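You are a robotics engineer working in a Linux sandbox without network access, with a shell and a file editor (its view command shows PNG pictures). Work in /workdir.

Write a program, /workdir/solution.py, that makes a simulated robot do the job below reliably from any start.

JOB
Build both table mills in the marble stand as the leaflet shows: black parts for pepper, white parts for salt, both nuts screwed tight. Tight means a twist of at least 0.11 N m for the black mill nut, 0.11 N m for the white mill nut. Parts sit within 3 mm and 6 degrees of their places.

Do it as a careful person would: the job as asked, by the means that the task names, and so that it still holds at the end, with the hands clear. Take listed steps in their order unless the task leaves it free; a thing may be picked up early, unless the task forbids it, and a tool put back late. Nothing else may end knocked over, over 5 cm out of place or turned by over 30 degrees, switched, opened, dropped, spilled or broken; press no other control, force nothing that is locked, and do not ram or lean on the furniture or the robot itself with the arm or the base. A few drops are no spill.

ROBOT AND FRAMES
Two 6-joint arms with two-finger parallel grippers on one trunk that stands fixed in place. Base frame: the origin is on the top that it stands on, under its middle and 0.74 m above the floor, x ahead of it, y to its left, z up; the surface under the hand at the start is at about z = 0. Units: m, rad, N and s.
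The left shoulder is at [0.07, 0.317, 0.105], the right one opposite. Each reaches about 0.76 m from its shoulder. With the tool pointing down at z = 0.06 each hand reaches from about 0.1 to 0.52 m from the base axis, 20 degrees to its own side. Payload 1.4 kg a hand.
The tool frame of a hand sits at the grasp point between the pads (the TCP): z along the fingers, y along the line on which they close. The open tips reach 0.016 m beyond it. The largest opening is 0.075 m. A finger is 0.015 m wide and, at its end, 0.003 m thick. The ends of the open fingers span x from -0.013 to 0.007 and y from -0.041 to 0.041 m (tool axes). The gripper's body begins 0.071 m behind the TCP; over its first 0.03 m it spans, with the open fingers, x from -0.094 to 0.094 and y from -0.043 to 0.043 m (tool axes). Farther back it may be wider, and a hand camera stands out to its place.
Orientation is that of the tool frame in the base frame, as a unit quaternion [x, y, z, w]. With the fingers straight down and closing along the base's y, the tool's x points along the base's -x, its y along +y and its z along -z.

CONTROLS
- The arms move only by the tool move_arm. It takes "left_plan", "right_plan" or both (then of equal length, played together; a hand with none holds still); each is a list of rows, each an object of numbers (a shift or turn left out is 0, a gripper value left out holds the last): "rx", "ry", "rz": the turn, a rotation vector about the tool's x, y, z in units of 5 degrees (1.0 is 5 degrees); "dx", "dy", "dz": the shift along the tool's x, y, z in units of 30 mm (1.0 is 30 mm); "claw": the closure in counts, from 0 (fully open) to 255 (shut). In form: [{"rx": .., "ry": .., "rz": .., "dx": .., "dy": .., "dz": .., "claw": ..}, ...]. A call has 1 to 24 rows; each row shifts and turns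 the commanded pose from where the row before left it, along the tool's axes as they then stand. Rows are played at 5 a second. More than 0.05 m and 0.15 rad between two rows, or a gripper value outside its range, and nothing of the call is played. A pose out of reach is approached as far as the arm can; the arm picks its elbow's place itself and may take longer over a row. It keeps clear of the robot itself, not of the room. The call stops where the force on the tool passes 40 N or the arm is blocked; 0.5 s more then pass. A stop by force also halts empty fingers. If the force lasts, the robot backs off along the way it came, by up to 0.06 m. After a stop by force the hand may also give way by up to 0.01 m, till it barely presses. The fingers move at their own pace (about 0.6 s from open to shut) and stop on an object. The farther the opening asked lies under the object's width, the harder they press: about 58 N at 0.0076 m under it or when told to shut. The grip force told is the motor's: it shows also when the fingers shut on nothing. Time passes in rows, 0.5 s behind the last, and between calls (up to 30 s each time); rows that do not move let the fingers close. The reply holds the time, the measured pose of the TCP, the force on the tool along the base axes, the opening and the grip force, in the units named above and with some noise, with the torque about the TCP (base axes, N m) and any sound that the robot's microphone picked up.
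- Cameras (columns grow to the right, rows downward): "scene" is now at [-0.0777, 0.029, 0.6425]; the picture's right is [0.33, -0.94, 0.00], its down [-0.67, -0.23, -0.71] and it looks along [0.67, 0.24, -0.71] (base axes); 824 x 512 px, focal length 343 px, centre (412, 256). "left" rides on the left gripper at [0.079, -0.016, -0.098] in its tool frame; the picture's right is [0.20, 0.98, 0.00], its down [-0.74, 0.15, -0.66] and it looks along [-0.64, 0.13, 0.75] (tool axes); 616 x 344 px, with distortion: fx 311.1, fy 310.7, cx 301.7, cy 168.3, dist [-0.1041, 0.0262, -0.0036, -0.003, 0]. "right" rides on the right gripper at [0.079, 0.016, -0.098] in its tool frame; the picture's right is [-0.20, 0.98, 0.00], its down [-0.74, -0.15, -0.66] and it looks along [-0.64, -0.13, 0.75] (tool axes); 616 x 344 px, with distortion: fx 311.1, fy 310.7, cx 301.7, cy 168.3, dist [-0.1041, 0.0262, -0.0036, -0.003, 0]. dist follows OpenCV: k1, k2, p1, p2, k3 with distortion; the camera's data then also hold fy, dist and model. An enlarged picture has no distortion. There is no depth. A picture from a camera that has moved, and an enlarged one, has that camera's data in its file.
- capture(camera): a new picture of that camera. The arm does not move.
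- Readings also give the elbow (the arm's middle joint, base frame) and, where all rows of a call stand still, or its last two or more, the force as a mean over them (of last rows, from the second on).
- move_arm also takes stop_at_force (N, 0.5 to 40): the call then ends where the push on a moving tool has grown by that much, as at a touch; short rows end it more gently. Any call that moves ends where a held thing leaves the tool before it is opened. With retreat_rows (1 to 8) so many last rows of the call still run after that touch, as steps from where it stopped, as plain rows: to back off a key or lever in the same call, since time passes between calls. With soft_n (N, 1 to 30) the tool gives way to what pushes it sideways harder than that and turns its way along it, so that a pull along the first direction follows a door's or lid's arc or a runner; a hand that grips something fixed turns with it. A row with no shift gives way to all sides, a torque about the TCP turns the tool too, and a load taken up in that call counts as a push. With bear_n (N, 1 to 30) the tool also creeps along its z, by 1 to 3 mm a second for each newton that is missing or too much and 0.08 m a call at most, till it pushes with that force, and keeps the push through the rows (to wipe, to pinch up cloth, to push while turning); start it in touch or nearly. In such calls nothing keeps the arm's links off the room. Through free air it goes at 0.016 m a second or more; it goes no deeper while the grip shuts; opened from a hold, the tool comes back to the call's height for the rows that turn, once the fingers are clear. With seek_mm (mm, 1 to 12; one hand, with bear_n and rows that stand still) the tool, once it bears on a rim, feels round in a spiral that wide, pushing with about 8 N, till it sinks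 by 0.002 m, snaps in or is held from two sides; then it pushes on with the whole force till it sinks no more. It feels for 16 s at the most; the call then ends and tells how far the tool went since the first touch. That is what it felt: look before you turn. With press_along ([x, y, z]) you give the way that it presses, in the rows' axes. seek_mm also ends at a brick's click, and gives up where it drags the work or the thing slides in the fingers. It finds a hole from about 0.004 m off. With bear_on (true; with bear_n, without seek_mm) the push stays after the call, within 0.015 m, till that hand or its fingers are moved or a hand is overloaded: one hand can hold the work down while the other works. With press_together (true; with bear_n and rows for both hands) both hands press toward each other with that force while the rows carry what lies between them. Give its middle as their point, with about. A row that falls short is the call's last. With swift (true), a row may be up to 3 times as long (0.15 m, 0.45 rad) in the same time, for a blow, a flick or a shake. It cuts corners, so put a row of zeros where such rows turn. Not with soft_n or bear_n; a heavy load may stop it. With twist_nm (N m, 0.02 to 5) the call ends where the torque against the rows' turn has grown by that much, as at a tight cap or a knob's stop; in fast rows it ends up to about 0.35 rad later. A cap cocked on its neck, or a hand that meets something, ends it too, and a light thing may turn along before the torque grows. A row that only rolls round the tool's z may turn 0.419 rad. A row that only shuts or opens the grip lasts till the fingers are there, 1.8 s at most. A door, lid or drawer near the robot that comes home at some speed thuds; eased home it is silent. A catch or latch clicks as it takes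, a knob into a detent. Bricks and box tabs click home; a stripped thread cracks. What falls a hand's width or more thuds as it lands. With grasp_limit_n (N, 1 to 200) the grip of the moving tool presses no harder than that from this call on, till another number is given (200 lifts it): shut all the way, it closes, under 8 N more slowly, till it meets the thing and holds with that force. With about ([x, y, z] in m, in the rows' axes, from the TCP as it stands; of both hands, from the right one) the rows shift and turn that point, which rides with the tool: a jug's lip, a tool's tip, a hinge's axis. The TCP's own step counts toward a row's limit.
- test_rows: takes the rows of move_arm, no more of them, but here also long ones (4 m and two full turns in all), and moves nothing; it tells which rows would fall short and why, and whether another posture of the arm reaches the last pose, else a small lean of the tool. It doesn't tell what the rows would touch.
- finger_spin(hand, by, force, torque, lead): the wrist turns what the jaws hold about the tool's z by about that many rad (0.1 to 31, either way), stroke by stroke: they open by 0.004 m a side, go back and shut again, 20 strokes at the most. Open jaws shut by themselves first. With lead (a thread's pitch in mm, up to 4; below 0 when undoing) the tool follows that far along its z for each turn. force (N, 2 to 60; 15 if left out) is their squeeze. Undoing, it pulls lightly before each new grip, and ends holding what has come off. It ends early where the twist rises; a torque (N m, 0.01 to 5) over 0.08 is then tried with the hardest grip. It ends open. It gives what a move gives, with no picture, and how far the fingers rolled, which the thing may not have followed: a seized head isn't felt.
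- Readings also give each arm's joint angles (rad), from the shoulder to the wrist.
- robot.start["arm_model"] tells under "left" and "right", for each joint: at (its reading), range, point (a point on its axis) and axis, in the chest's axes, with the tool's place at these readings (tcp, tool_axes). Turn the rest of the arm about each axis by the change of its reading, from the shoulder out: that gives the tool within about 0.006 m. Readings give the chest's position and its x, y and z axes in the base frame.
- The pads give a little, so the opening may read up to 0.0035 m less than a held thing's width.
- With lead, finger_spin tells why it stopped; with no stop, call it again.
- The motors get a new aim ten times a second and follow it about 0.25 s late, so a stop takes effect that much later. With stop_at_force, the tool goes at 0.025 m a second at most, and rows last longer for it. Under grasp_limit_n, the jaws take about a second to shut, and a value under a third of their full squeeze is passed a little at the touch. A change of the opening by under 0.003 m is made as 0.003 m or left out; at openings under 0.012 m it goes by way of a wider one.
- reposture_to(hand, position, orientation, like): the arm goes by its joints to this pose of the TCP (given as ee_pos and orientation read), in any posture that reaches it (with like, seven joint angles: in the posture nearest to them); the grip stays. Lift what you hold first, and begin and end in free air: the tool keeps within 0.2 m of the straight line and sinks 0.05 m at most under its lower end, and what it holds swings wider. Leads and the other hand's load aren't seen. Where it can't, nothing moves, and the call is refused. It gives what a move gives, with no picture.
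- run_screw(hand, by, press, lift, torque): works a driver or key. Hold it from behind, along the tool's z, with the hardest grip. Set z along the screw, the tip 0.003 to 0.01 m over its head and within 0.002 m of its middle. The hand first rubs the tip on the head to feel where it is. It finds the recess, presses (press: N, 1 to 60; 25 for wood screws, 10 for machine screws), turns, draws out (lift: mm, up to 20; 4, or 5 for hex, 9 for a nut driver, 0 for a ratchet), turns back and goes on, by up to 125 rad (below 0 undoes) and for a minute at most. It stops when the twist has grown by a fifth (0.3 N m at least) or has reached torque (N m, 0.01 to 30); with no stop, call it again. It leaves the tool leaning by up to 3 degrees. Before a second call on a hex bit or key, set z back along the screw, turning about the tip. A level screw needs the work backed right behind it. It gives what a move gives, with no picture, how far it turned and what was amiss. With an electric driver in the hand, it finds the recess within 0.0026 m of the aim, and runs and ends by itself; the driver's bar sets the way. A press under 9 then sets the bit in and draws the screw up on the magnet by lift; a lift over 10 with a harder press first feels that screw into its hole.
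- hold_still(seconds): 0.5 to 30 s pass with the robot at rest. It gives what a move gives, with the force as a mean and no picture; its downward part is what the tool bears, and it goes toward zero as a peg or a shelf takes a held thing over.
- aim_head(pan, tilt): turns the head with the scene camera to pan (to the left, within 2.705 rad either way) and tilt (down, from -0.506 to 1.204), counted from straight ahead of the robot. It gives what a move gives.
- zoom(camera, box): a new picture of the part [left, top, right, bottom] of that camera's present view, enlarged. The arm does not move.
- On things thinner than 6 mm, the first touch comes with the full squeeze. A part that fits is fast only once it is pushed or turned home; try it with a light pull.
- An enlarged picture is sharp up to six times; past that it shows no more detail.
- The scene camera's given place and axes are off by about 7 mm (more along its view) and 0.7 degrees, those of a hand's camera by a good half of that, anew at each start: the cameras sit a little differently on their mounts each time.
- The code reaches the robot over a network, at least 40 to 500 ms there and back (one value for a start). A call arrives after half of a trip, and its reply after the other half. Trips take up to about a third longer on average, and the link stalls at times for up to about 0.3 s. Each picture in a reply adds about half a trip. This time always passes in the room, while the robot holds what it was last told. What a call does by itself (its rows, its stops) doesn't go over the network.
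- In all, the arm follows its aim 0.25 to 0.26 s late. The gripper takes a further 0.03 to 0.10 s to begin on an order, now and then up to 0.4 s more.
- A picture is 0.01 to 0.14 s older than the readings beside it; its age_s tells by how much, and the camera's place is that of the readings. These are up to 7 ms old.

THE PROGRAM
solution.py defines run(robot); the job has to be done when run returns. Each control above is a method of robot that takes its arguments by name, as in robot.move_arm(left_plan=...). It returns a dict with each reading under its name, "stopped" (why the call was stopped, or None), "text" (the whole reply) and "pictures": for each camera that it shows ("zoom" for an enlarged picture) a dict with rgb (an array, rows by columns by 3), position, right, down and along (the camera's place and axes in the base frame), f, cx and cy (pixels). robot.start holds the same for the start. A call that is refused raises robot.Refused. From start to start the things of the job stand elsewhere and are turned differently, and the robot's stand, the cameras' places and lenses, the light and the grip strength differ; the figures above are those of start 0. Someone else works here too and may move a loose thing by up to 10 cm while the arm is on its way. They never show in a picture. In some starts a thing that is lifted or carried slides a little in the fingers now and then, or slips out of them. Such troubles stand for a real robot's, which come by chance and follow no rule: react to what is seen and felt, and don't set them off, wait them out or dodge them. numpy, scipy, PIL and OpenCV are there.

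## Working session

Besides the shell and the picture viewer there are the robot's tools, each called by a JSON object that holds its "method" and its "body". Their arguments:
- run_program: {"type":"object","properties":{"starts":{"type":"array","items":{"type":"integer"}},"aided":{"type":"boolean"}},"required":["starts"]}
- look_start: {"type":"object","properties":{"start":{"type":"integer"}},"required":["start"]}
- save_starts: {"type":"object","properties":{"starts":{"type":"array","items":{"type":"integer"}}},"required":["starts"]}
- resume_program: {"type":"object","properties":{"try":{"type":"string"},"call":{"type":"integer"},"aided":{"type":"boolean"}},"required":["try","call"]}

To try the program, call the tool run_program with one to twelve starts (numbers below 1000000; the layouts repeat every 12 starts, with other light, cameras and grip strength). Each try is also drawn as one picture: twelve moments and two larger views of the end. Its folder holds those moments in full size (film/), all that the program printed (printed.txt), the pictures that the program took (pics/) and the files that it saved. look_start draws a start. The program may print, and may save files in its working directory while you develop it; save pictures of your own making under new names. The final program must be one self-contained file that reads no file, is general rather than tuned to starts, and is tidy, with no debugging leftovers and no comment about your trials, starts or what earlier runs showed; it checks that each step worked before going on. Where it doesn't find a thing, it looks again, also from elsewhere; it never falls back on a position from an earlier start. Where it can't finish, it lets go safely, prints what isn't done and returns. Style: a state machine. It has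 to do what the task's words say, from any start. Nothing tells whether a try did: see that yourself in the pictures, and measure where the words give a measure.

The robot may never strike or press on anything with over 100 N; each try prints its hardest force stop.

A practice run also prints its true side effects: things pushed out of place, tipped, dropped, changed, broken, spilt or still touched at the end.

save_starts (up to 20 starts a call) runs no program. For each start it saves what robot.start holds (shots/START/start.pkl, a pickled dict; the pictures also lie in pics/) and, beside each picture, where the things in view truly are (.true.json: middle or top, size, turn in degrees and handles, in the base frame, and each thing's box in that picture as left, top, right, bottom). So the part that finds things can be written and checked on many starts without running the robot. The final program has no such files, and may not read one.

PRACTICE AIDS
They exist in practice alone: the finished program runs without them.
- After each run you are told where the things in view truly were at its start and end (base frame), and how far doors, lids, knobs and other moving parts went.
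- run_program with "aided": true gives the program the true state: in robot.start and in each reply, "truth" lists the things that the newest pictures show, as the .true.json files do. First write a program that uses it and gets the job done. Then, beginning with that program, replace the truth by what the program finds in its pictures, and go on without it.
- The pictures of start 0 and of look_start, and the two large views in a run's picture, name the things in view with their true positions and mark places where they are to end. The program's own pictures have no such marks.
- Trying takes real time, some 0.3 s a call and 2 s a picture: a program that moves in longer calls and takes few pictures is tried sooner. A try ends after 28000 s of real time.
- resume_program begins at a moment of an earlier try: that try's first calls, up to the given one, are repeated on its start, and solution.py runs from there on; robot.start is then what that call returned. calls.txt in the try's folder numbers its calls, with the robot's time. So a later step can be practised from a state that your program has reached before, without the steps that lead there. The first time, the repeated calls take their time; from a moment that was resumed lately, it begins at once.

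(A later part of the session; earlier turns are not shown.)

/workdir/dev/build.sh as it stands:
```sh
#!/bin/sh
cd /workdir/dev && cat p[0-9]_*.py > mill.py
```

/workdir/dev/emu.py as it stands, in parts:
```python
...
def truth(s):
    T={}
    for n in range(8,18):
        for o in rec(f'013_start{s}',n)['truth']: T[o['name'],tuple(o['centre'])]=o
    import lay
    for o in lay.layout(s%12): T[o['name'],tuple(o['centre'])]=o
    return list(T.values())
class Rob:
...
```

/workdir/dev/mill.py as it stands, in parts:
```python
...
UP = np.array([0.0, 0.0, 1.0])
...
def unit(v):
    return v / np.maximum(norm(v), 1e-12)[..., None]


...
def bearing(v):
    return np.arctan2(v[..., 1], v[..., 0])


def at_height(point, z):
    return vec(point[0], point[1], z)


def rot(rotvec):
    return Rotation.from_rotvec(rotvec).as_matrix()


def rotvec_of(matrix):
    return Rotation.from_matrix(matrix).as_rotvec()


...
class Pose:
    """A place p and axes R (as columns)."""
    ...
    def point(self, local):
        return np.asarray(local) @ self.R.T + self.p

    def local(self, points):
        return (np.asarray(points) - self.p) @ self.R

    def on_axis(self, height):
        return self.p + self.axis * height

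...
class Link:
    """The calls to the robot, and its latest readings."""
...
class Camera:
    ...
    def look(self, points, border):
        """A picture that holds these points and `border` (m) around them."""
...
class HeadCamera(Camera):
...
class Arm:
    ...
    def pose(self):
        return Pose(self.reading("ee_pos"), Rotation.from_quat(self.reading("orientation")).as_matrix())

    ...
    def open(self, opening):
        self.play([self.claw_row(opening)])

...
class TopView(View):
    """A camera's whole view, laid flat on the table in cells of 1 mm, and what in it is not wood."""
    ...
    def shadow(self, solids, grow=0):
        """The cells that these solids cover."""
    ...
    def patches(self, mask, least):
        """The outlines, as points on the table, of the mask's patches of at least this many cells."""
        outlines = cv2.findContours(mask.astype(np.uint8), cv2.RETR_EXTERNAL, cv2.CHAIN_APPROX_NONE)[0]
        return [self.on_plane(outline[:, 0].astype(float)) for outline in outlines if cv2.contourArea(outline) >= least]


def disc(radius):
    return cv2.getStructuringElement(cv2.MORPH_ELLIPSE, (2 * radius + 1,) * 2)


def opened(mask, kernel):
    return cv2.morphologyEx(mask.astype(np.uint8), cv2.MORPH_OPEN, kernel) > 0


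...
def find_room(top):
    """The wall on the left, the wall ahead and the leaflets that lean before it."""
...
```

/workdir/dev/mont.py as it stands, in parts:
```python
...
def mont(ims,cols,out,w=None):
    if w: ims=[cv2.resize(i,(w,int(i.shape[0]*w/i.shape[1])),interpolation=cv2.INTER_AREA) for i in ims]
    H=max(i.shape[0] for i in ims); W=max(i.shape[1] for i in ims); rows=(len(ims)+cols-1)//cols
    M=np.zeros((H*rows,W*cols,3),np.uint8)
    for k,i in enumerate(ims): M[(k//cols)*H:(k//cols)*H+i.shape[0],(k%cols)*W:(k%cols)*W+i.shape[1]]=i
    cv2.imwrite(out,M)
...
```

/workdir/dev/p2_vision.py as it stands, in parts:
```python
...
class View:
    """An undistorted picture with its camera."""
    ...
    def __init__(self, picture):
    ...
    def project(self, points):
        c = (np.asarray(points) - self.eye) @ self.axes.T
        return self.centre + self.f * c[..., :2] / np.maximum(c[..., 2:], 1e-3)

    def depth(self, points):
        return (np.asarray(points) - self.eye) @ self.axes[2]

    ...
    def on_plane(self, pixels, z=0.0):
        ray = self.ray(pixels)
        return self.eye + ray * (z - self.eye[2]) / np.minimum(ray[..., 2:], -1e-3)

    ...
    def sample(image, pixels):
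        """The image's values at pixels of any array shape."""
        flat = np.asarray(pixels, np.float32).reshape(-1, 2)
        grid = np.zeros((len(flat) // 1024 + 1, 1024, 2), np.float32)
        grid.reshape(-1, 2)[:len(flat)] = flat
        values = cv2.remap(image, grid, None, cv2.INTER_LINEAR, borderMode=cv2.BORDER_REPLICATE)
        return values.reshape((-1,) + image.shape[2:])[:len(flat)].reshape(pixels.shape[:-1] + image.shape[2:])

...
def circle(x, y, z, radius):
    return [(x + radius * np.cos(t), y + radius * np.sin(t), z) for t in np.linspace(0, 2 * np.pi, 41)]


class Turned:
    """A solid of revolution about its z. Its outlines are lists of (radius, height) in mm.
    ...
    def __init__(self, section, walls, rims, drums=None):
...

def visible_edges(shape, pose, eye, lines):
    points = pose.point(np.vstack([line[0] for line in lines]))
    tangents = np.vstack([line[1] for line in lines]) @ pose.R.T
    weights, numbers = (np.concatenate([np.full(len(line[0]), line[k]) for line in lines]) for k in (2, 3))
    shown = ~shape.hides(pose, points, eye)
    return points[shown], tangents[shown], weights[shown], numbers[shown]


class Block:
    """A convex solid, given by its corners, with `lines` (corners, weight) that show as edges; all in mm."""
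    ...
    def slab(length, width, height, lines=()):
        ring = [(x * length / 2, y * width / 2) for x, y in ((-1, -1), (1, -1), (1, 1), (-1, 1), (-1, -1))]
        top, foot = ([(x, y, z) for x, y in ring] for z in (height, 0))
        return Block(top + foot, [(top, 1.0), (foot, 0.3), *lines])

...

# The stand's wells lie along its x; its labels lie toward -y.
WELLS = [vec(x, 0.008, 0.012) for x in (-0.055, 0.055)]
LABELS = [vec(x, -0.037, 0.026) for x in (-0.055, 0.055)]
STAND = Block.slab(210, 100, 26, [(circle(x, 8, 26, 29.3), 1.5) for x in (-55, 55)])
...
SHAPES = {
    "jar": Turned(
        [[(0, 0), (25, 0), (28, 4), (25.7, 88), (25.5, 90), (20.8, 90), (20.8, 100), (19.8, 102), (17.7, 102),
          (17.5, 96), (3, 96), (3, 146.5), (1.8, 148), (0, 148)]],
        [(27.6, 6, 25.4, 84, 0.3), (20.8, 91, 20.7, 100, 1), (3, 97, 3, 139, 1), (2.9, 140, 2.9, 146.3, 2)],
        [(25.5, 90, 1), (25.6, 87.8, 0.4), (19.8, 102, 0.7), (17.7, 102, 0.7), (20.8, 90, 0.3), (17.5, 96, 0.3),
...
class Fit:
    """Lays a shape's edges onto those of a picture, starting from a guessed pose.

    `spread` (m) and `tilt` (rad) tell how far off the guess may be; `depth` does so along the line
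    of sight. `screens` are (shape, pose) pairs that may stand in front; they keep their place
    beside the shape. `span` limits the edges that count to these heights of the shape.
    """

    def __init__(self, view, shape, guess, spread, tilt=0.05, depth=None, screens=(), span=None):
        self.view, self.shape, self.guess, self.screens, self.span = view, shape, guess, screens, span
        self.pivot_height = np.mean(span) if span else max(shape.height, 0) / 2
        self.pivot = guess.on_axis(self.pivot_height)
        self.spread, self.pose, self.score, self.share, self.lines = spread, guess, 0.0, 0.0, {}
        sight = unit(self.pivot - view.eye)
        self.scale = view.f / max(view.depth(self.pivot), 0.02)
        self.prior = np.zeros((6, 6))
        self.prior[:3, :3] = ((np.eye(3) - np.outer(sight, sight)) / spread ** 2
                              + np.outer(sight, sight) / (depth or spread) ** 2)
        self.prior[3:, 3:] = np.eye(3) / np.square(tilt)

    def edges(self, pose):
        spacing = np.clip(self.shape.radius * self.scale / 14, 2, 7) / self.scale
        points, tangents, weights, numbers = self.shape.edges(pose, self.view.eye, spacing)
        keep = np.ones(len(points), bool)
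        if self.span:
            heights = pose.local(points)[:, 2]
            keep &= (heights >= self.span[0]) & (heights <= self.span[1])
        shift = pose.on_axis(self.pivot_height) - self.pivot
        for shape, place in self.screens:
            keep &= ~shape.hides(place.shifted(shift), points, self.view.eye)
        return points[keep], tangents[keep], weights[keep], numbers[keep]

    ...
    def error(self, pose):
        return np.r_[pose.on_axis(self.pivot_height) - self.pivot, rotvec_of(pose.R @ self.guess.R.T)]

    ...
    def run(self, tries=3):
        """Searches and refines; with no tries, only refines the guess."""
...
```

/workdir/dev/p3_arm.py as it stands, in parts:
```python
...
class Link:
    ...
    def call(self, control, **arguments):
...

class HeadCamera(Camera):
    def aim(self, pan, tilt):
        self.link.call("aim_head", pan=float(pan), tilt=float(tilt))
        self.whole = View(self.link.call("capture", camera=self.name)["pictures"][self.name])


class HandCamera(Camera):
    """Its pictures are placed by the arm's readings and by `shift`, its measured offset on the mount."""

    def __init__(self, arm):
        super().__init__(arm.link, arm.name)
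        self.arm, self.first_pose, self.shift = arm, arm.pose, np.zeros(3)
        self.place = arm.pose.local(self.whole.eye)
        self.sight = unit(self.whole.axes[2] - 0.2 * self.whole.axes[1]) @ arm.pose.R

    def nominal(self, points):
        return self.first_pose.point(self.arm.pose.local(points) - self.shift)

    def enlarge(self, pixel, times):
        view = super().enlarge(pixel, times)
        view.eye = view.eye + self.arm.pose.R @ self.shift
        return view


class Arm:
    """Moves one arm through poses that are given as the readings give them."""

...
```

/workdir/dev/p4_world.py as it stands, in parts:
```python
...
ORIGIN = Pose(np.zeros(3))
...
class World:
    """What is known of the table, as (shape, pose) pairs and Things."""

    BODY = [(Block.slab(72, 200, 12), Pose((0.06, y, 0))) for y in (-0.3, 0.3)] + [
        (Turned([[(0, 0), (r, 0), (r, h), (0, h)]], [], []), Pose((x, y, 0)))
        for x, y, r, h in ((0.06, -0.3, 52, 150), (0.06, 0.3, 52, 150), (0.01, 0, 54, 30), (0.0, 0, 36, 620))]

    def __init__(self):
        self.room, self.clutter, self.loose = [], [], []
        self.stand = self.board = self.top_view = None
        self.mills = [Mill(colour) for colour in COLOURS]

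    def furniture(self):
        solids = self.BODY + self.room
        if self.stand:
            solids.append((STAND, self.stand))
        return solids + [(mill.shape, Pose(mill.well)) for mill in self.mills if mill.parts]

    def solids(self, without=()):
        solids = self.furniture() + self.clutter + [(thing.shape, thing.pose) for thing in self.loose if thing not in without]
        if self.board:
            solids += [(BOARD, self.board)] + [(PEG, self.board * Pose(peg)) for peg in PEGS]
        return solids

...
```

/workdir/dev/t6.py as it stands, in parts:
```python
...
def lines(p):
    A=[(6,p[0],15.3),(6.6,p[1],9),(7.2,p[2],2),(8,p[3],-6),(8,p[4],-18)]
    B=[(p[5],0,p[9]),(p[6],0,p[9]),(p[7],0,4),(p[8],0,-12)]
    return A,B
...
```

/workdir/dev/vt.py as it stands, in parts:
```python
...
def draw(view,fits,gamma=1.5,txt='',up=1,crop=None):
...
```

View /tmp/a.png

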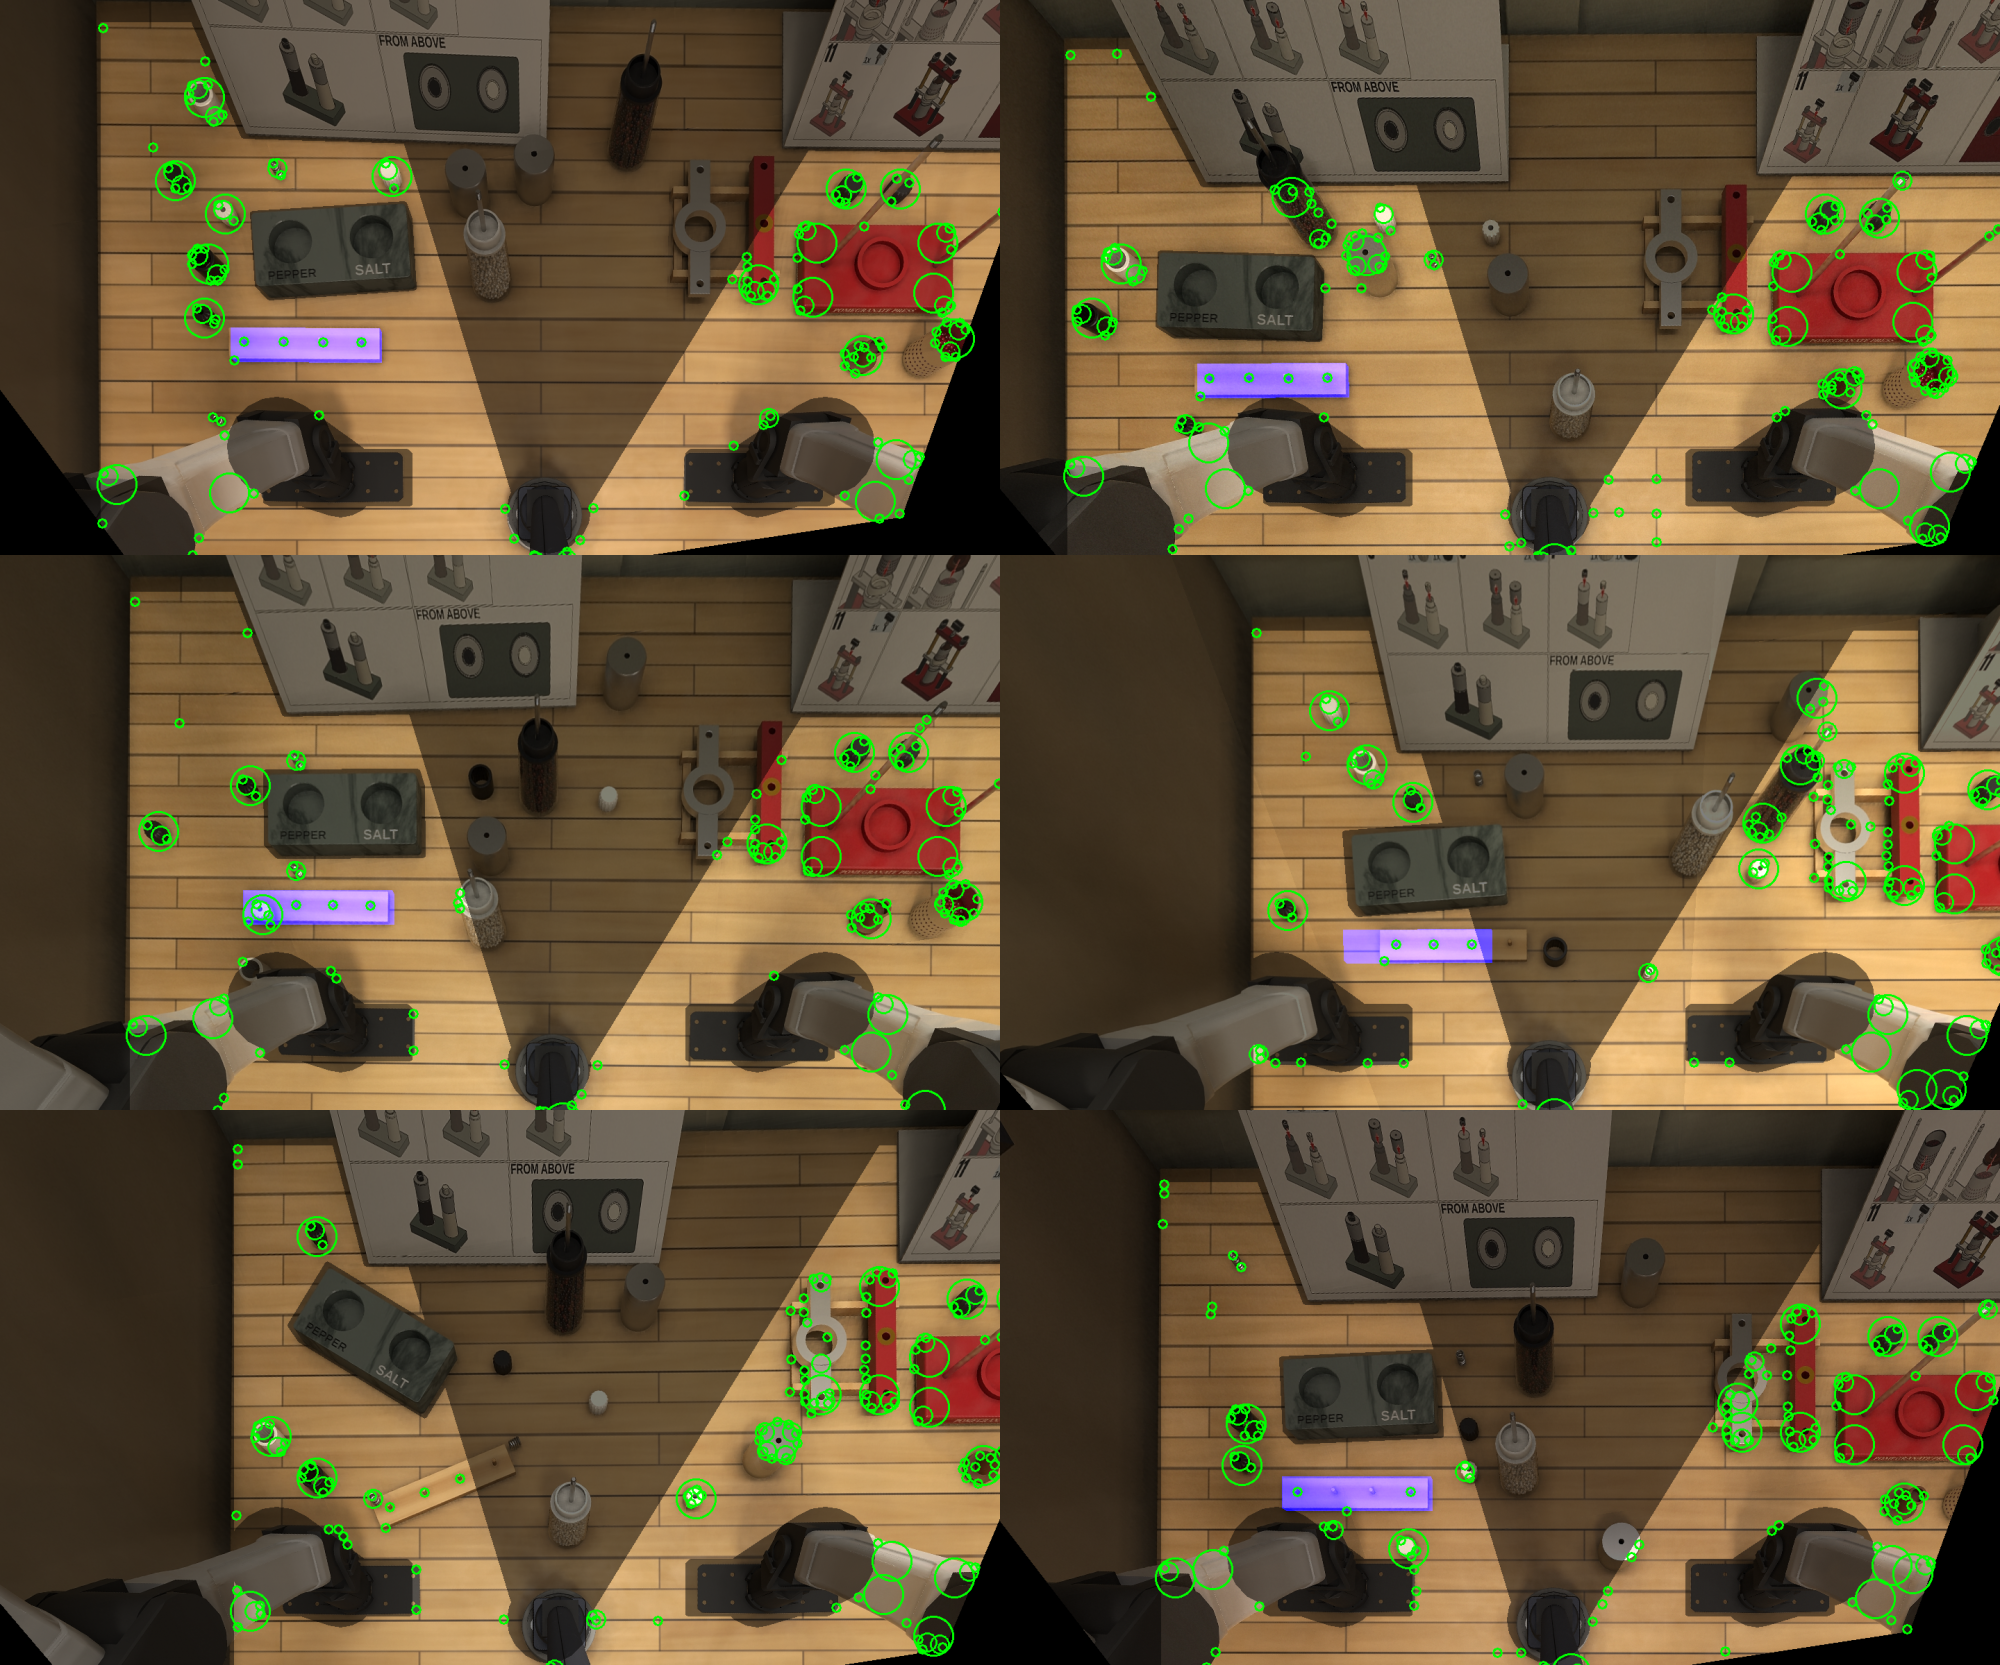

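```bash
cd /workdir/dev; python - <<'E'
import re
s=open('p4_world.py').read()
a=s.index('    BODY = ['); b=s.index('    def __init__(self):\n        self.room')
s=s[:a]+'''    BODY = [(Block.slab(72, 200, 12), Pose((0.06, y, 0))) for y in (-0.3, 0.3)] + [
        (drum(42, 140), Pose((0.065, y, 0))) for y in (-0.3, 0.3)] + [(drum(54, 30), Pose((0.01, 0, 0)))]
    MAST = (drum(38, 700), ORIGIN)

'''+s[b:]
s=s.replace("solids = self.furniture() + self.clutter + [(thing.shape, thing.pose) for thing in self.loose if thing not in without]",
"solids = self.furniture() + self.clutter + [self.MAST]\n        solids += [(thing.shape, thing.pose) for thing in self.loose if thing not in without]")
open('p4_world.py','w').write(s)
s=open('p2_vision.py').read()
s=s.replace('''def visible_edges(''','''def drum(radius, height):
    return Turned([[(0, 0), (radius, 0), (radius, height), (0, height)]], [], [])


def visible_edges(''')
open('p2_vision.py','w').write(s)
E
sh build.sh; cat > t9.py <<'E'
from emu import *
import sys
for s in map(int,sys.argv[1:]):
    r=Rob(s); L=Link(r); h=HeadCamera(L,'scene'); w=World(); top=TopView(h,3)
    w.room=find_room(top)
    marble = opened((top.green > 1.2) & (top.light > 0.35) & ~top.shadow(w.BODY + w.room), disc(4))
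    guesses=[]
    for outline in top.patches(cv2.morphologyEx(marble.astype(np.uint8), cv2.MORPH_CLOSE, disc(8)), 6000):
        middle, sides, angle = cv2.minAreaRect(np.float32(outline[:, :2]))
        middle = top.on_plane(top.project(at_height(middle, 0)), 0.8 * STAND.height)
        guesses += [Pose(at_height(middle, 0), rot(UP * np.radians(angle + 90 * (sides[0] < sides[1]) + turn))) for turn in (0, 180)]
    T=[o for o in truth(s) if 'stand' in o['name']][0]
    print(s,T['centre'],T['yaw'])
    for g in guesses:
        f=Fit(top, STAND, g, 0.008, tilt=(0.003, 0.003, 0.06), depth=0.001).run(3)
        letters = np.mgrid[-0.025:0.025:40j, -0.008:0.008:12j, 0:0:1j].reshape(3, -1).T
        v=[top.sample(top.light, top.project(f.pose.point(label + letters))) for label in LABELS]
        print('   ',f.pose.p*1000,np.degrees(bearing(f.pose.R[:,0])).round(),round(f.score,2),np.array(list(f.lines.values())),np.array([(x.std()/np.median(x),(x.mean()/np.median(x))) for x in v]).ravel())
E
python t9.py 12 13 14 15 16 17 18 19 20 21 22 23
```

```text
12 [0.369, 0.289, 0.013] -86.0
    [  81.56 -577.55   -7.71] -180.0 0.05 [0.12 0.05 0.   0.  ] [0.58 0.71 1.56 1.66]
    [  81.08 -578.29   -7.09] 1.0 0.09 [0.13 0.06 0.   0.14] [0.36 0.84 0.1  1.03]
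    [388.27 298.94   5.6 ] 94.0 0.73 [0.45 0.41 0.94 0.99] [0.05 0.99 0.04 1.01]
    [377.34 301.11  -0.72] -86.0 0.89 [0.89 0.76 0.99 0.82] [0.24 1.02 0.24 1.06]
    [ 400.31 -216.29   -2.58] 12.0 0.38 [0.39 0.3  0.33 0.45] [0.21 0.95 0.2  0.99]
    [ 396.43 -227.71   -1.46] -167.0 0.4 [0.39 0.5  0.34 0.48] [0.24 0.97 0.19 0.91]
13 [0.312, 0.384, 0.013] -88.0
    [ -30.97 -639.97   -3.22] 1.0 0.0 [0.   0.07 0.   0.  ] [0.   1.   0.57 0.94]
    [ -30.92 -641.73   -1.32] -180.0 0.0 [0.   0.06 0.   0.  ] [3.07 2.23 0.54 1.  ]
    [338.59 393.54   4.33] 92.0 0.75 [0.43 0.92 0.93 0.99] [0.06 0.99 0.09 1.03]
    [326.47 396.5   -1.16] -88.0 0.92 [0.9  0.94 0.97 0.89] [0.29 1.04 0.25 1.04]
    [ 364.99 -171.99    4.08] -1.0 0.39 [0.41 0.37 0.37 0.37] [0.19 0.96 0.22 0.93]
    [ 368.29 -177.91    8.1 ] 179.0 0.32 [0.41 0.48 0.23 0.26] [0.18 0.93 0.27 0.87]
14 [0.304, 0.42, 0.013] -92.0
    [ -37.51 -635.73   -4.61] -179.0 0.02 [0.05 0.15 0.   0.  ] [1.97 1.78 0.54 1.04]
    [ -37.51 -635.73   -4.61] 1.0 0.02 [0.05 0.15 0.   0.  ] [0.   1.   1.23 1.42]
    [325.32 428.82   3.84] 89.0 0.68 [0.35 0.64 0.89 0.96] [0.06 1.01 0.07 1.02]
    [312.81 433.22  -0.97] -92.0 0.81 [0.79 0.71 0.96 0.69] [0.3  1.04 0.26 1.05]
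15 [0.368, 0.299, 0.013] -89.0
    [366.25 283.88  -2.46] 90.0 0.62 [0.84 0.68 0.45 0.44] [0.28 0.99 0.19 0.91]
    [366.11 285.72  -2.79] -90.0 0.89 [0.86 0.59 0.98 0.9 ] [0.22 1.02 0.26 1.06]
    [ 386.7  -227.21   -2.35] 12.0 0.37 [0.35 0.26 0.34 0.44] [0.24 0.96 0.2  0.99]
    [ 390.62 -236.67    4.47] -167.0 0.38 [0.25 0.4  0.4  0.55] [0.22 0.95 0.17 0.93]
16 [0.338, 0.267, 0.013] -91.0
    [  39.63 -605.1    -5.08] 1.0 0.01 [0.02 0.04 0.   0.  ] [0.   1.   3.81 2.69]
    [  39.63 -605.1    -5.08] -179.0 0.01 [0.02 0.04 0.   0.  ] [0.01 1.   1.5  1.61]
    [331.66 258.05   3.76] 90.0 0.67 [0.4  0.5  0.78 0.98] [0.07 0.99 0.15 1.02]
    [320.92 261.26  -2.31] -90.0 0.94 [0.98 0.5  0.98 0.94] [0.23 1.01 0.27 1.07]
17 [0.29, 0.274, 0.013] -93.0
    [  25.15 -622.73   -0.45] 180.0 0.0 [0.   0.05 0.   0.  ] [0.02 1.   1.49 1.62]
    [  25.15 -622.73   -0.45] -0.0 0.0 [0.   0.05 0.   0.  ] [0.   1.   0.33 0.84]
    [309.3  270.76   3.92] 87.0 0.74 [0.45 0.9  0.91 0.97] [0.07 0.99 0.12 1.01]
    [297.54 274.    -1.51] -93.0 0.96 [0.99 0.84 0.97 0.93] [0.24 1.02 0.27 1.05]
18 [0.395, 0.281, 0.013] 92.0
    [384.58 288.39  -2.21] 91.0 0.98 [0.97 0.96 0.99 0.99] [0.24 1.01 0.26 1.06]
    [372.98 291.06  -8.74] -89.0 0.89 [0.77 0.76 0.99 0.99] [0.45 1.26 0.36 1.2 ]
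19 [0.298, 0.165, 0.013] -86.0
    [ -54.01 -633.25   -1.07] 90.0 0.04 [0.   0.01 0.   0.07] [0.33 0.97 1.71 1.86]
    [ -50.16 -640.22    6.48] -91.0 0.09 [0.   0.01 0.15 0.  ] [0.41 0.76 0.   1.  ]
    [298.97 165.14   4.51] 94.0 0.73 [0.41 0.76 0.95 0.99] [0.06 0.99 0.12 1.01]
    [287.63 165.81  -1.89] -86.0 0.98 [0.99 0.98 0.99 0.95] [0.22 1.03 0.25 1.04]
20 [0.412, 0.259, 0.013] -122.0
    [ -36.19 -637.81   -3.28] -180.0 0.02 [0.06 0.07 0.   0.  ] [4.13 2.23 0.53 1.01]
    [ -34.98 -635.94   -5.17] 1.0 0.02 [0.06 0.08 0.   0.  ] [0.   1.   1.59 1.68]
    [404.99 240.64  -3.38] 59.0 0.64 [0.91 0.7  0.44 0.43] [0.31 0.96 0.23 0.86]
    [405.5  242.13  -3.06] -121.0 0.84 [0.84 0.65 0.99 0.72] [0.27 1.03 0.27 1.06]
21 [0.33, 0.273, 0.013] -87.0
    [  75.26 -601.82   -4.72] 179.0 0.03 [0.06 0.05 0.   0.  ] [10.26  3.    2.72  1.98]
    [  78.52 -595.21  -10.54] -0.0 0.07 [0.07 0.1  0.   0.15] [0.3  0.85 0.11 1.  ]
    [326.67 259.94   0.09] 93.0 0.64 [0.85 0.7  0.48 0.48] [0.27 0.96 0.18 0.91]
    [326.35 261.73  -0.39] -88.0 0.86 [0.78 0.65 0.99 0.89] [0.22 1.   0.27 1.09]
    [ 340.29 -273.92   -3.06] 13.0 0.39 [0.35 0.27 0.42 0.44] [0.3  0.97 0.23 0.97]
    [ 346.01 -282.3     4.83] -166.0 0.4 [0.28 0.37 0.48 0.49] [0.25 0.94 0.18 0.92]
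22 [0.38, 0.301, 0.013] -89.0
    [401.6  302.99   4.71] 90.0 0.78 [0.58 0.5  0.94 0.99] [0.13 0.97 0.1  1.02]
    [390.48 305.96  -1.32] -90.0 0.96 [0.98 0.95 0.98 0.92] [0.22 1.03 0.24 1.04]
    [ 403.16 -233.52    5.3 ] -2.0 0.33 [0.2  0.35 0.4  0.45] [0.24 0.95 0.25 0.94]
    [ 406.61 -236.24    9.  ] 179.0 0.38 [0.45 0.45 0.26 0.38] [0.18 0.94 0.24 0.87]
23 [0.384, 0.333, 0.013] -99.0
    [ -65.27 -622.7    -5.01] 90.0 0.08 [0.   0.   0.   0.19] [1.18 1.43 0.86 1.18]
    [ -78.99 -623.19   -5.  ] -87.0 0.08 [0.   0.   0.19 0.  ] [0.76 0.94 0.   1.  ]
    [398.54 327.12   3.  ] 80.0 0.74 [0.43 0.88 0.94 0.99] [0.06 1.   0.12 0.97]
    [387.31 332.61  -2.24] -100.0 0.98 [0.99 0.96 0.99 0.94] [0.23 1.03 0.24 1.02]
    [ 394.26 -221.57   -2.49] 12.0 0.39 [0.36 0.26 0.37 0.48] [0.22 0.96 0.21 0.98]
    [ 397.1  -232.18    3.87] -166.0 0.39 [0.3  0.34 0.36 0.58] [0.23 0.95 0.16 0.94]
```

```bash
cd /workdir/dev; cat > t9.py <<'E'
from emu import *
ims=[]
for s in (12,19,20):
    r=Rob(s); L=Link(r); h=HeadCamera(L,'scene')
    for p in ((.06,.26,0),(.0,0,0),(.06,-.26,0)):
        v=h.look(p,.09); f=Fit(v,World.BODY[0][0],Pose((.06,.3*np.sign(p[1]+1e-9),0)),.01)
        ims.append(draw(v,[f],2.0))
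mont(ims,3,'/tmp/a.png',w=660)
E
python t9.py
```

```text
(no output)
```

View /tmp/a.png

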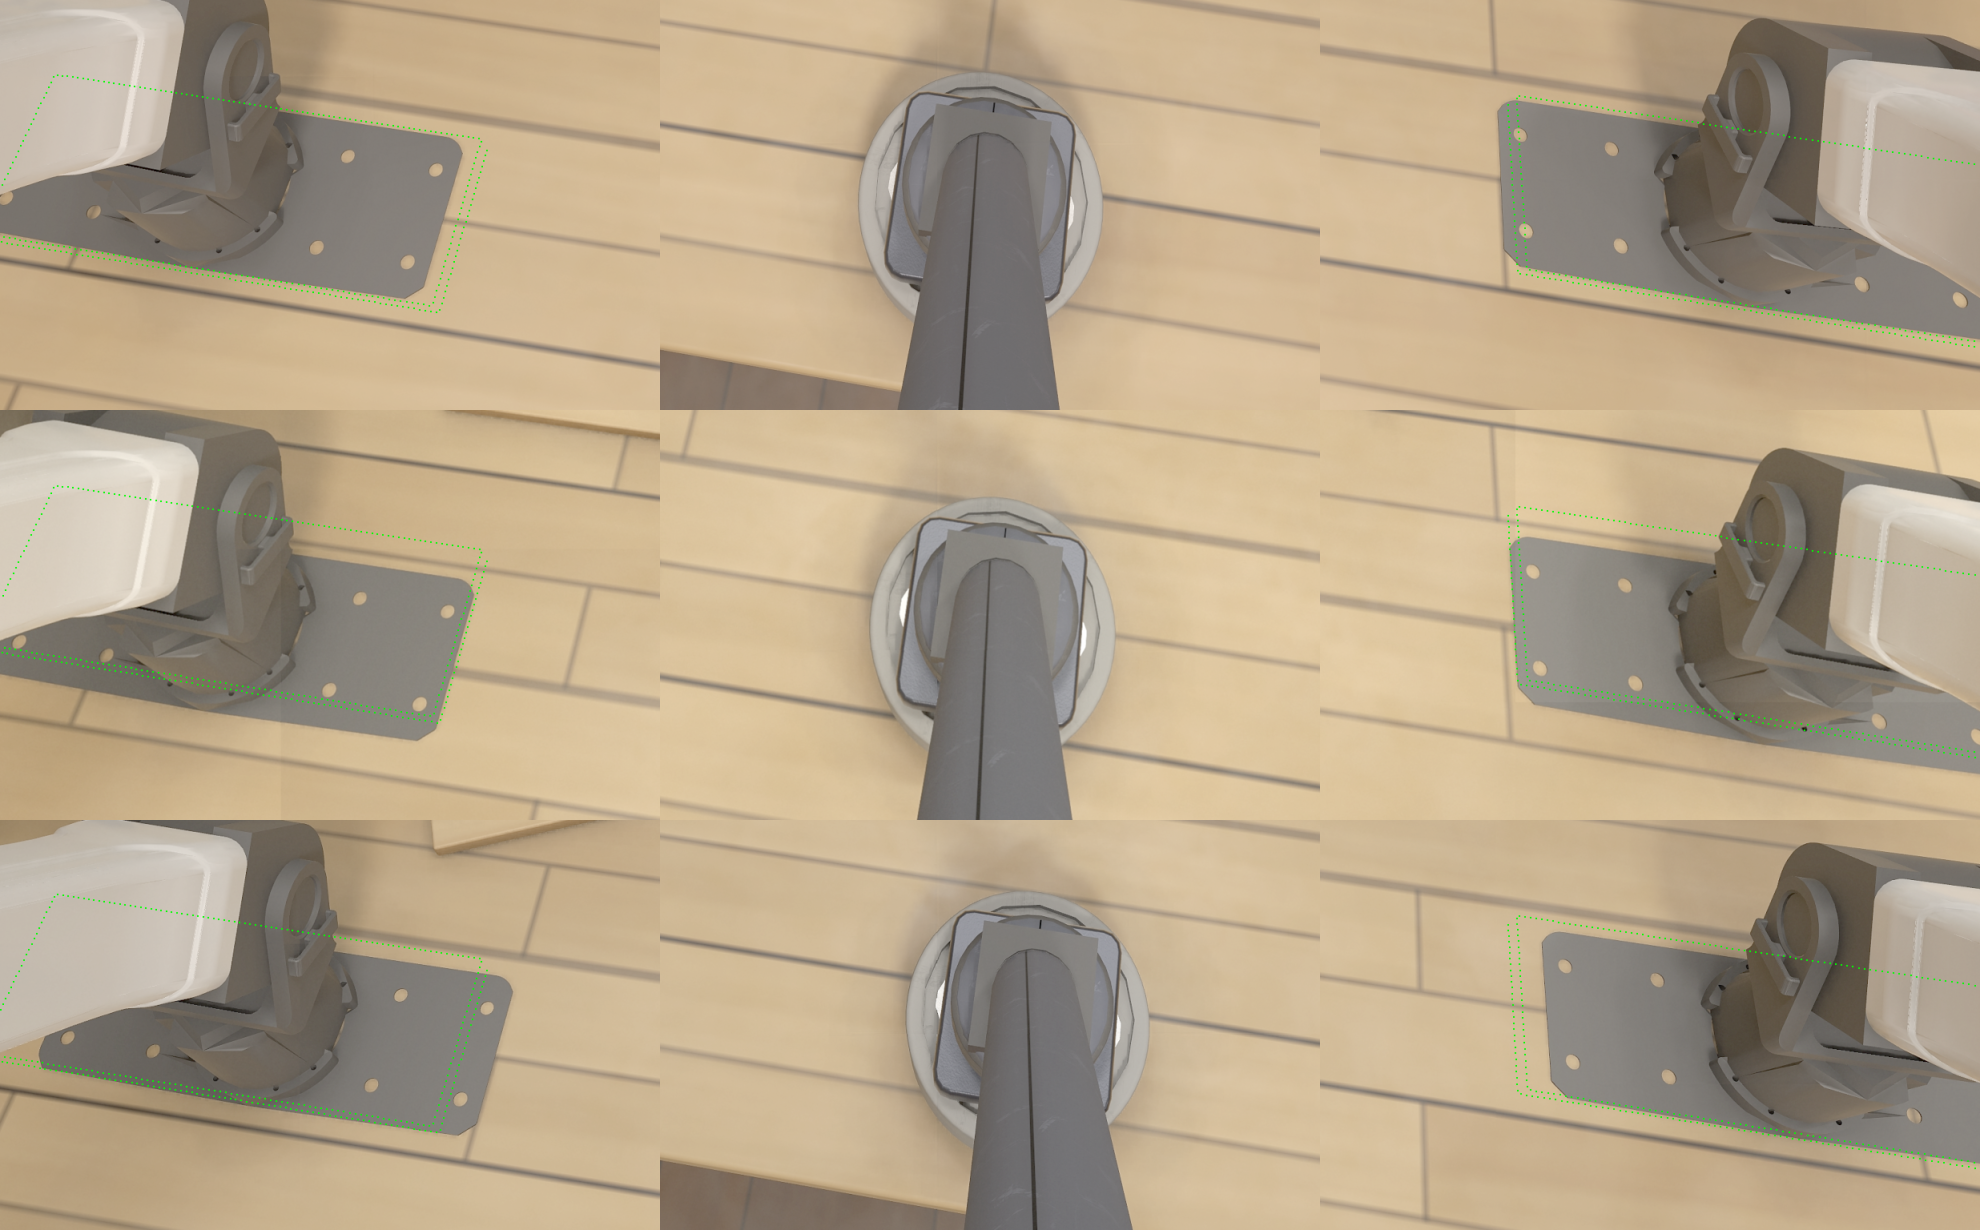

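```bash
cd /workdir/dev; python - <<'E'
s=open('p2_vision.py').read()
s=s.replace('''# The stand's wells lie''','''# The inner ends of the plates that the arms stand on, in the base frame.
PLATES = Block([(x, y, z) for x in (24, 96) for y in (-300, 300) for z in (0, 2)],
               [([(x, side * y, 2) for x, y in ((24, 265), (24, 205), (29, 200), (91, 200), (96, 205), (96, 250))], 1.0)
                for side in (-1, 1)]
               + [(circle(x, y, 2, 3)[::5], 1.0) for x in (40, 80) for y in (-250, -210, 210, 250)])
# The stand's wells lie''')
s=s.replace("spacing = np.clip(self.shape.radius * self.scale / 14, 2, 7) / self.scale","spacing = np.clip(self.shape.radius * self.scale / 14, 2, 6) / self.scale")
open('p2_vision.py','w').write(s)
s=open('p3_arm.py').read()
a=s.index('class HeadCamera'); b=s.index('class HandCamera')
s=s[:a]+'''class HeadCamera(Camera):
    """Looks down on the whole table; the plates under the arms show how far off its given place is."""

    def __init__(self, link):
        super().__init__(link, "scene")
        self.error = Pose(np.zeros(3))

    def face_table(self):
        self.link.call("aim_head", pan=0.15, tilt=1.0)
        self.whole = View(self.link.call("capture", camera=self.name)["pictures"][self.name])
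        self.error = Pose(np.zeros(3))
        fit = Fit(self.look(PLATES.corners, 0.03), PLATES, self.error, 0.014, (0.003, 0.003, 0.012), 0.008).run(6)
        if fit.score > 0.5:
            self.error = fit.pose
        self.fit = fit

    def nominal(self, points):
        return self.error.point(points)

    def enlarge(self, pixel, times):
        view = super().enlarge(pixel, times)
        view.eye, view.axes = self.error.local(view.eye), view.axes @ self.error.R
        return view


'''+s[b:]
open('p3_arm.py','w').write(s)
E
sh build.sh; cat > t9.py <<'E'
from emu import *
ims=[]
for s in range(12,24):
    r=Rob(s); L=Link(r); h=HeadCamera(L); h.face_table(); f=h.fit
    E=[]
    for o in truth(s):
        k=o['name'].split()[-1]
        if k in('ring','cone','nut','crown') and 'thumb' not in o['name']:
            g=Pose(at_height(o['centre'],o['foot_top_z'][0])); ff=Fit(h.look(o['centre'],.04),SHAPES[k],g,.008,.01,.0005).run()
            if ff.score>.55:
                p=ff.view.on_plane(ff.view.project(ff.pose.p),g.p[2]); E.append((p-g.p)[:2]*1000)
    E=np.array(E)
    print(s,round(f.score,2),f.pose.p*1000,np.degrees(rotvec_of(f.pose.R)),len(E),E.mean(0),np.abs(E).max(0))
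    if s<16: ims.append(draw(f.view,[f],2.0))
mont(ims,2,'/tmp/a.png')
E
python t9.py
```

```text
12 0.98 [0.58 7.56 4.12] [ 0.01  0.01 -0.06] 8 [5.44 4.33] [8.58 7.91]
13 0.98 [10.18  5.7   0.41] [0.01 0.02 0.19] 8 [4.42 4.21] [ 7.27 10.12]
14 0.98 [-1.89 -0.51 16.53] [-0.01  0.01  0.19] 7 [0.65 0.23] [1.37 1.07]
15 0.98 [ 1.08 -5.   -9.18] [-0.01  0.02 -0.58] 8 [ 0.41 -1.14] [1.82 3.14]
16 0.98 [-11.61 -10.25  -0.3 ] [-0.03  0.02  0.87] 8 [-2.12 -1.61] [4.4  3.51]
17 0.98 [ 5.82  0.6  -1.54] [ 0.01  0.02 -0.18] 8 [1.15 1.23] [2.24 3.47]
18 0.98 [-11.07  10.51  -2.81] [ 0.02  0.02 -0.33] 8 [-1.07 -0.01] [4.11 2.43]
19 0.98 [-9.35  0.19 -1.5 ] [-0.    0.02  0.2 ] 8 [-1.12 -0.21] [2.33 1.51]
20 0.98 [ -0.37 -15.03  -3.08] [-0.02  0.02  0.21] 8 [-1.85 -1.31] [7.58 4.92]
21 0.98 [ 2.44 -6.32 -7.02] [-0.01  0.03 -0.05] 7 [-0.38 -0.23] [1.32 1.24]
22 0.98 [0.73 5.35 3.12] [ 0.01  0.01 -0.7 ] 8 [3.87 1.89] [5.81 5.36]
23 0.98 [ 0.56  1.27 -2.15] [-0.01  0.02 -0.28] 8 [1.42 0.38] [3.4  1.14]
```

```bash
cd /workdir/dev; python - <<'E'
s=open('p2_vision.py').read()
s=s.replace('''beside the shape. `span` limits the edges that count to these heights of the shape.
    """

    def __init__(self, view, shape, guess, spread, tilt=0.05, depth=None, screens=(), span=None):
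        self.view, self.shape, self.guess, self.screens, self.span = view, shape, guess, screens, span
        self.pivot_height = np.mean(span) if span else max(shape.height, 0) / 2
        self.pivot = guess.on_axis(self.pivot_height)
        self.spread, self.pose, self.score, self.share, self.lines = spread, guess, 0.0, 0.0, {}
        sight = unit(self.pivot - view.eye)
        self.scale = view.f / max(view.depth(self.pivot), 0.02)
''','''beside the shape. `span` limits the edges that count to these heights of the shape. It tilts
    about its middle, or about the height `pivot`.
    """

    def __init__(self, view, shape, guess, spread, tilt=0.05, depth=None, screens=(), span=None, pivot=None):
        self.view, self.shape, self.guess, self.screens, self.span = view, shape, guess, screens, span
        middle = np.mean(span) if span else max(shape.height, 0) / 2
        self.pivot_height = middle if pivot is None else pivot
        self.pivot = guess.on_axis(self.pivot_height)
        self.spread, self.pose, self.score, self.share, self.lines = spread, guess, 0.0, 0.0, {}
        sight = unit(guess.on_axis(middle) - view.eye)
        self.scale = view.f / max(view.depth(guess.on_axis(middle)), 0.02)
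''')
open('p2_vision.py','w').write(s)
s=open('p3_arm.py').read()
s=s.replace('''        fit = Fit(self.look(PLATES.corners, 0.03), PLATES, self.error, 0.014, (0.003, 0.003, 0.012), 0.008).run(6)
''','''        view = self.look(PLATES.corners, 0.03)
        fit = Fit(view, PLATES, self.error, 0.014, 0.025, 0.018, pivot=view.eye[2]).run(6)
''')
open('p3_arm.py','w').write(s)
E
sh build.sh; python t9.py
```

```text
12 0.99 [0.53 7.01 4.61] [0.37 0.36 0.02] 8 [6.07 3.97] [9.29 7.13]
13 0.98 [10.17  5.15  0.44] [0.37 0.01 0.28] 8 [3.54 2.96] [5.78 6.64]
14 0.98 [-1.96 -0.29 17.29] [-0.15  0.55  0.16] 7 [2.56 1.77] [4.3  3.67]
15 0.98 [ 1.12 -4.4  -8.9 ] [-0.41  0.5  -0.67] 8 [2.91 0.71] [5.34 2.71]
16 0.99 [-11.64  -9.44   0.71] [-0.58  1.1   0.77] 8 [3.   1.75] [5.81 3.8 ]
17 0.98 [ 5.8   0.4  -1.19] [ 0.15  0.34 -0.15] 8 [1.87 1.51] [4.4  3.78]
18 0.98 [-11.12   9.83  -1.59] [ 0.47  1.14 -0.24] 8 [ 2.4  -0.07] [5.27 2.78]
19 0.98 [-9.4   0.25 -0.39] [-0.05  1.06  0.19] 8 [3.43 0.29] [6.56 3.48]
20 0.98 [ -0.33 -13.97  -2.73] [-0.73  0.63  0.05] 8 [0.92 0.11] [1.8  1.43]
21 0.98 [ 2.45 -5.87 -6.68] [-0.31  0.53 -0.12] 7 [0.98 0.5 ] [2.43 1.71]
22 0.98 [0.7  5.15 3.59] [ 0.15  0.38 -0.67] 8 [5.24 2.25] [7.57 6.63]
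23 0.98 [ 0.55  1.45 -1.71] [-0.12  0.47 -0.31] 8 [2.91 1.22] [6.67 4.44]
```

```bash
cd /workdir/dev; sed -i 's/0.014, 0.025, 0.018, pivot/0.014, (0.03, 0.012, 0.025), 0.018, pivot/' p3_arm.py; sh build.sh; python t9.py
```

```text
12 0.99 [0.54 6.98 4.39] [0.4  0.16 0.02] 8 [4.8  3.17] [7.14 5.74]
13 0.98 [10.17  5.11  0.44] [0.4  0.   0.29] 8 [3.46 2.86] [5.69 6.37]
14 0.98 [-1.94 -0.28 16.95] [-0.16  0.24  0.16] 7 [1.63 1.17] [2.78 2.28]
15 0.98 [ 1.13 -4.35 -9.22] [-0.44  0.22 -0.68] 8 [1.88 0.42] [2.75 1.72]
16 0.98 [-11.61  -9.38   0.03] [-0.62  0.48  0.76] 8 [0.89 0.64] [1.79 1.4 ]
17 0.98 [ 5.81  0.38 -1.4 ] [ 0.16  0.15 -0.15] 8 [1.22 1.07] [2.55 2.89]
18 0.98 [-11.1    9.78  -2.28] [ 0.51  0.5  -0.23] 8 [ 0.36 -0.08] [0.95 0.81]
19 0.98 [-9.37  0.26 -1.04] [-0.05  0.46  0.19] 8 [0.81 0.04] [1.75 0.87]
20 0.98 [ -0.31 -13.9   -3.13] [-0.79  0.28  0.04] 8 [-0.28 -0.01] [1.21 0.87]
21 0.98 [ 2.47 -5.84 -7.01] [-0.33  0.23 -0.12] 7 [0.37 0.33] [0.66 0.99]
22 0.98 [0.71 5.13 3.35] [ 0.16  0.17 -0.67] 8 [4.19 1.76] [5.89 5.23]
23 0.98 [ 0.57  1.46 -2.  ] [-0.13  0.21 -0.31] 8 [2.15 0.93] [4.67 3.11]
```

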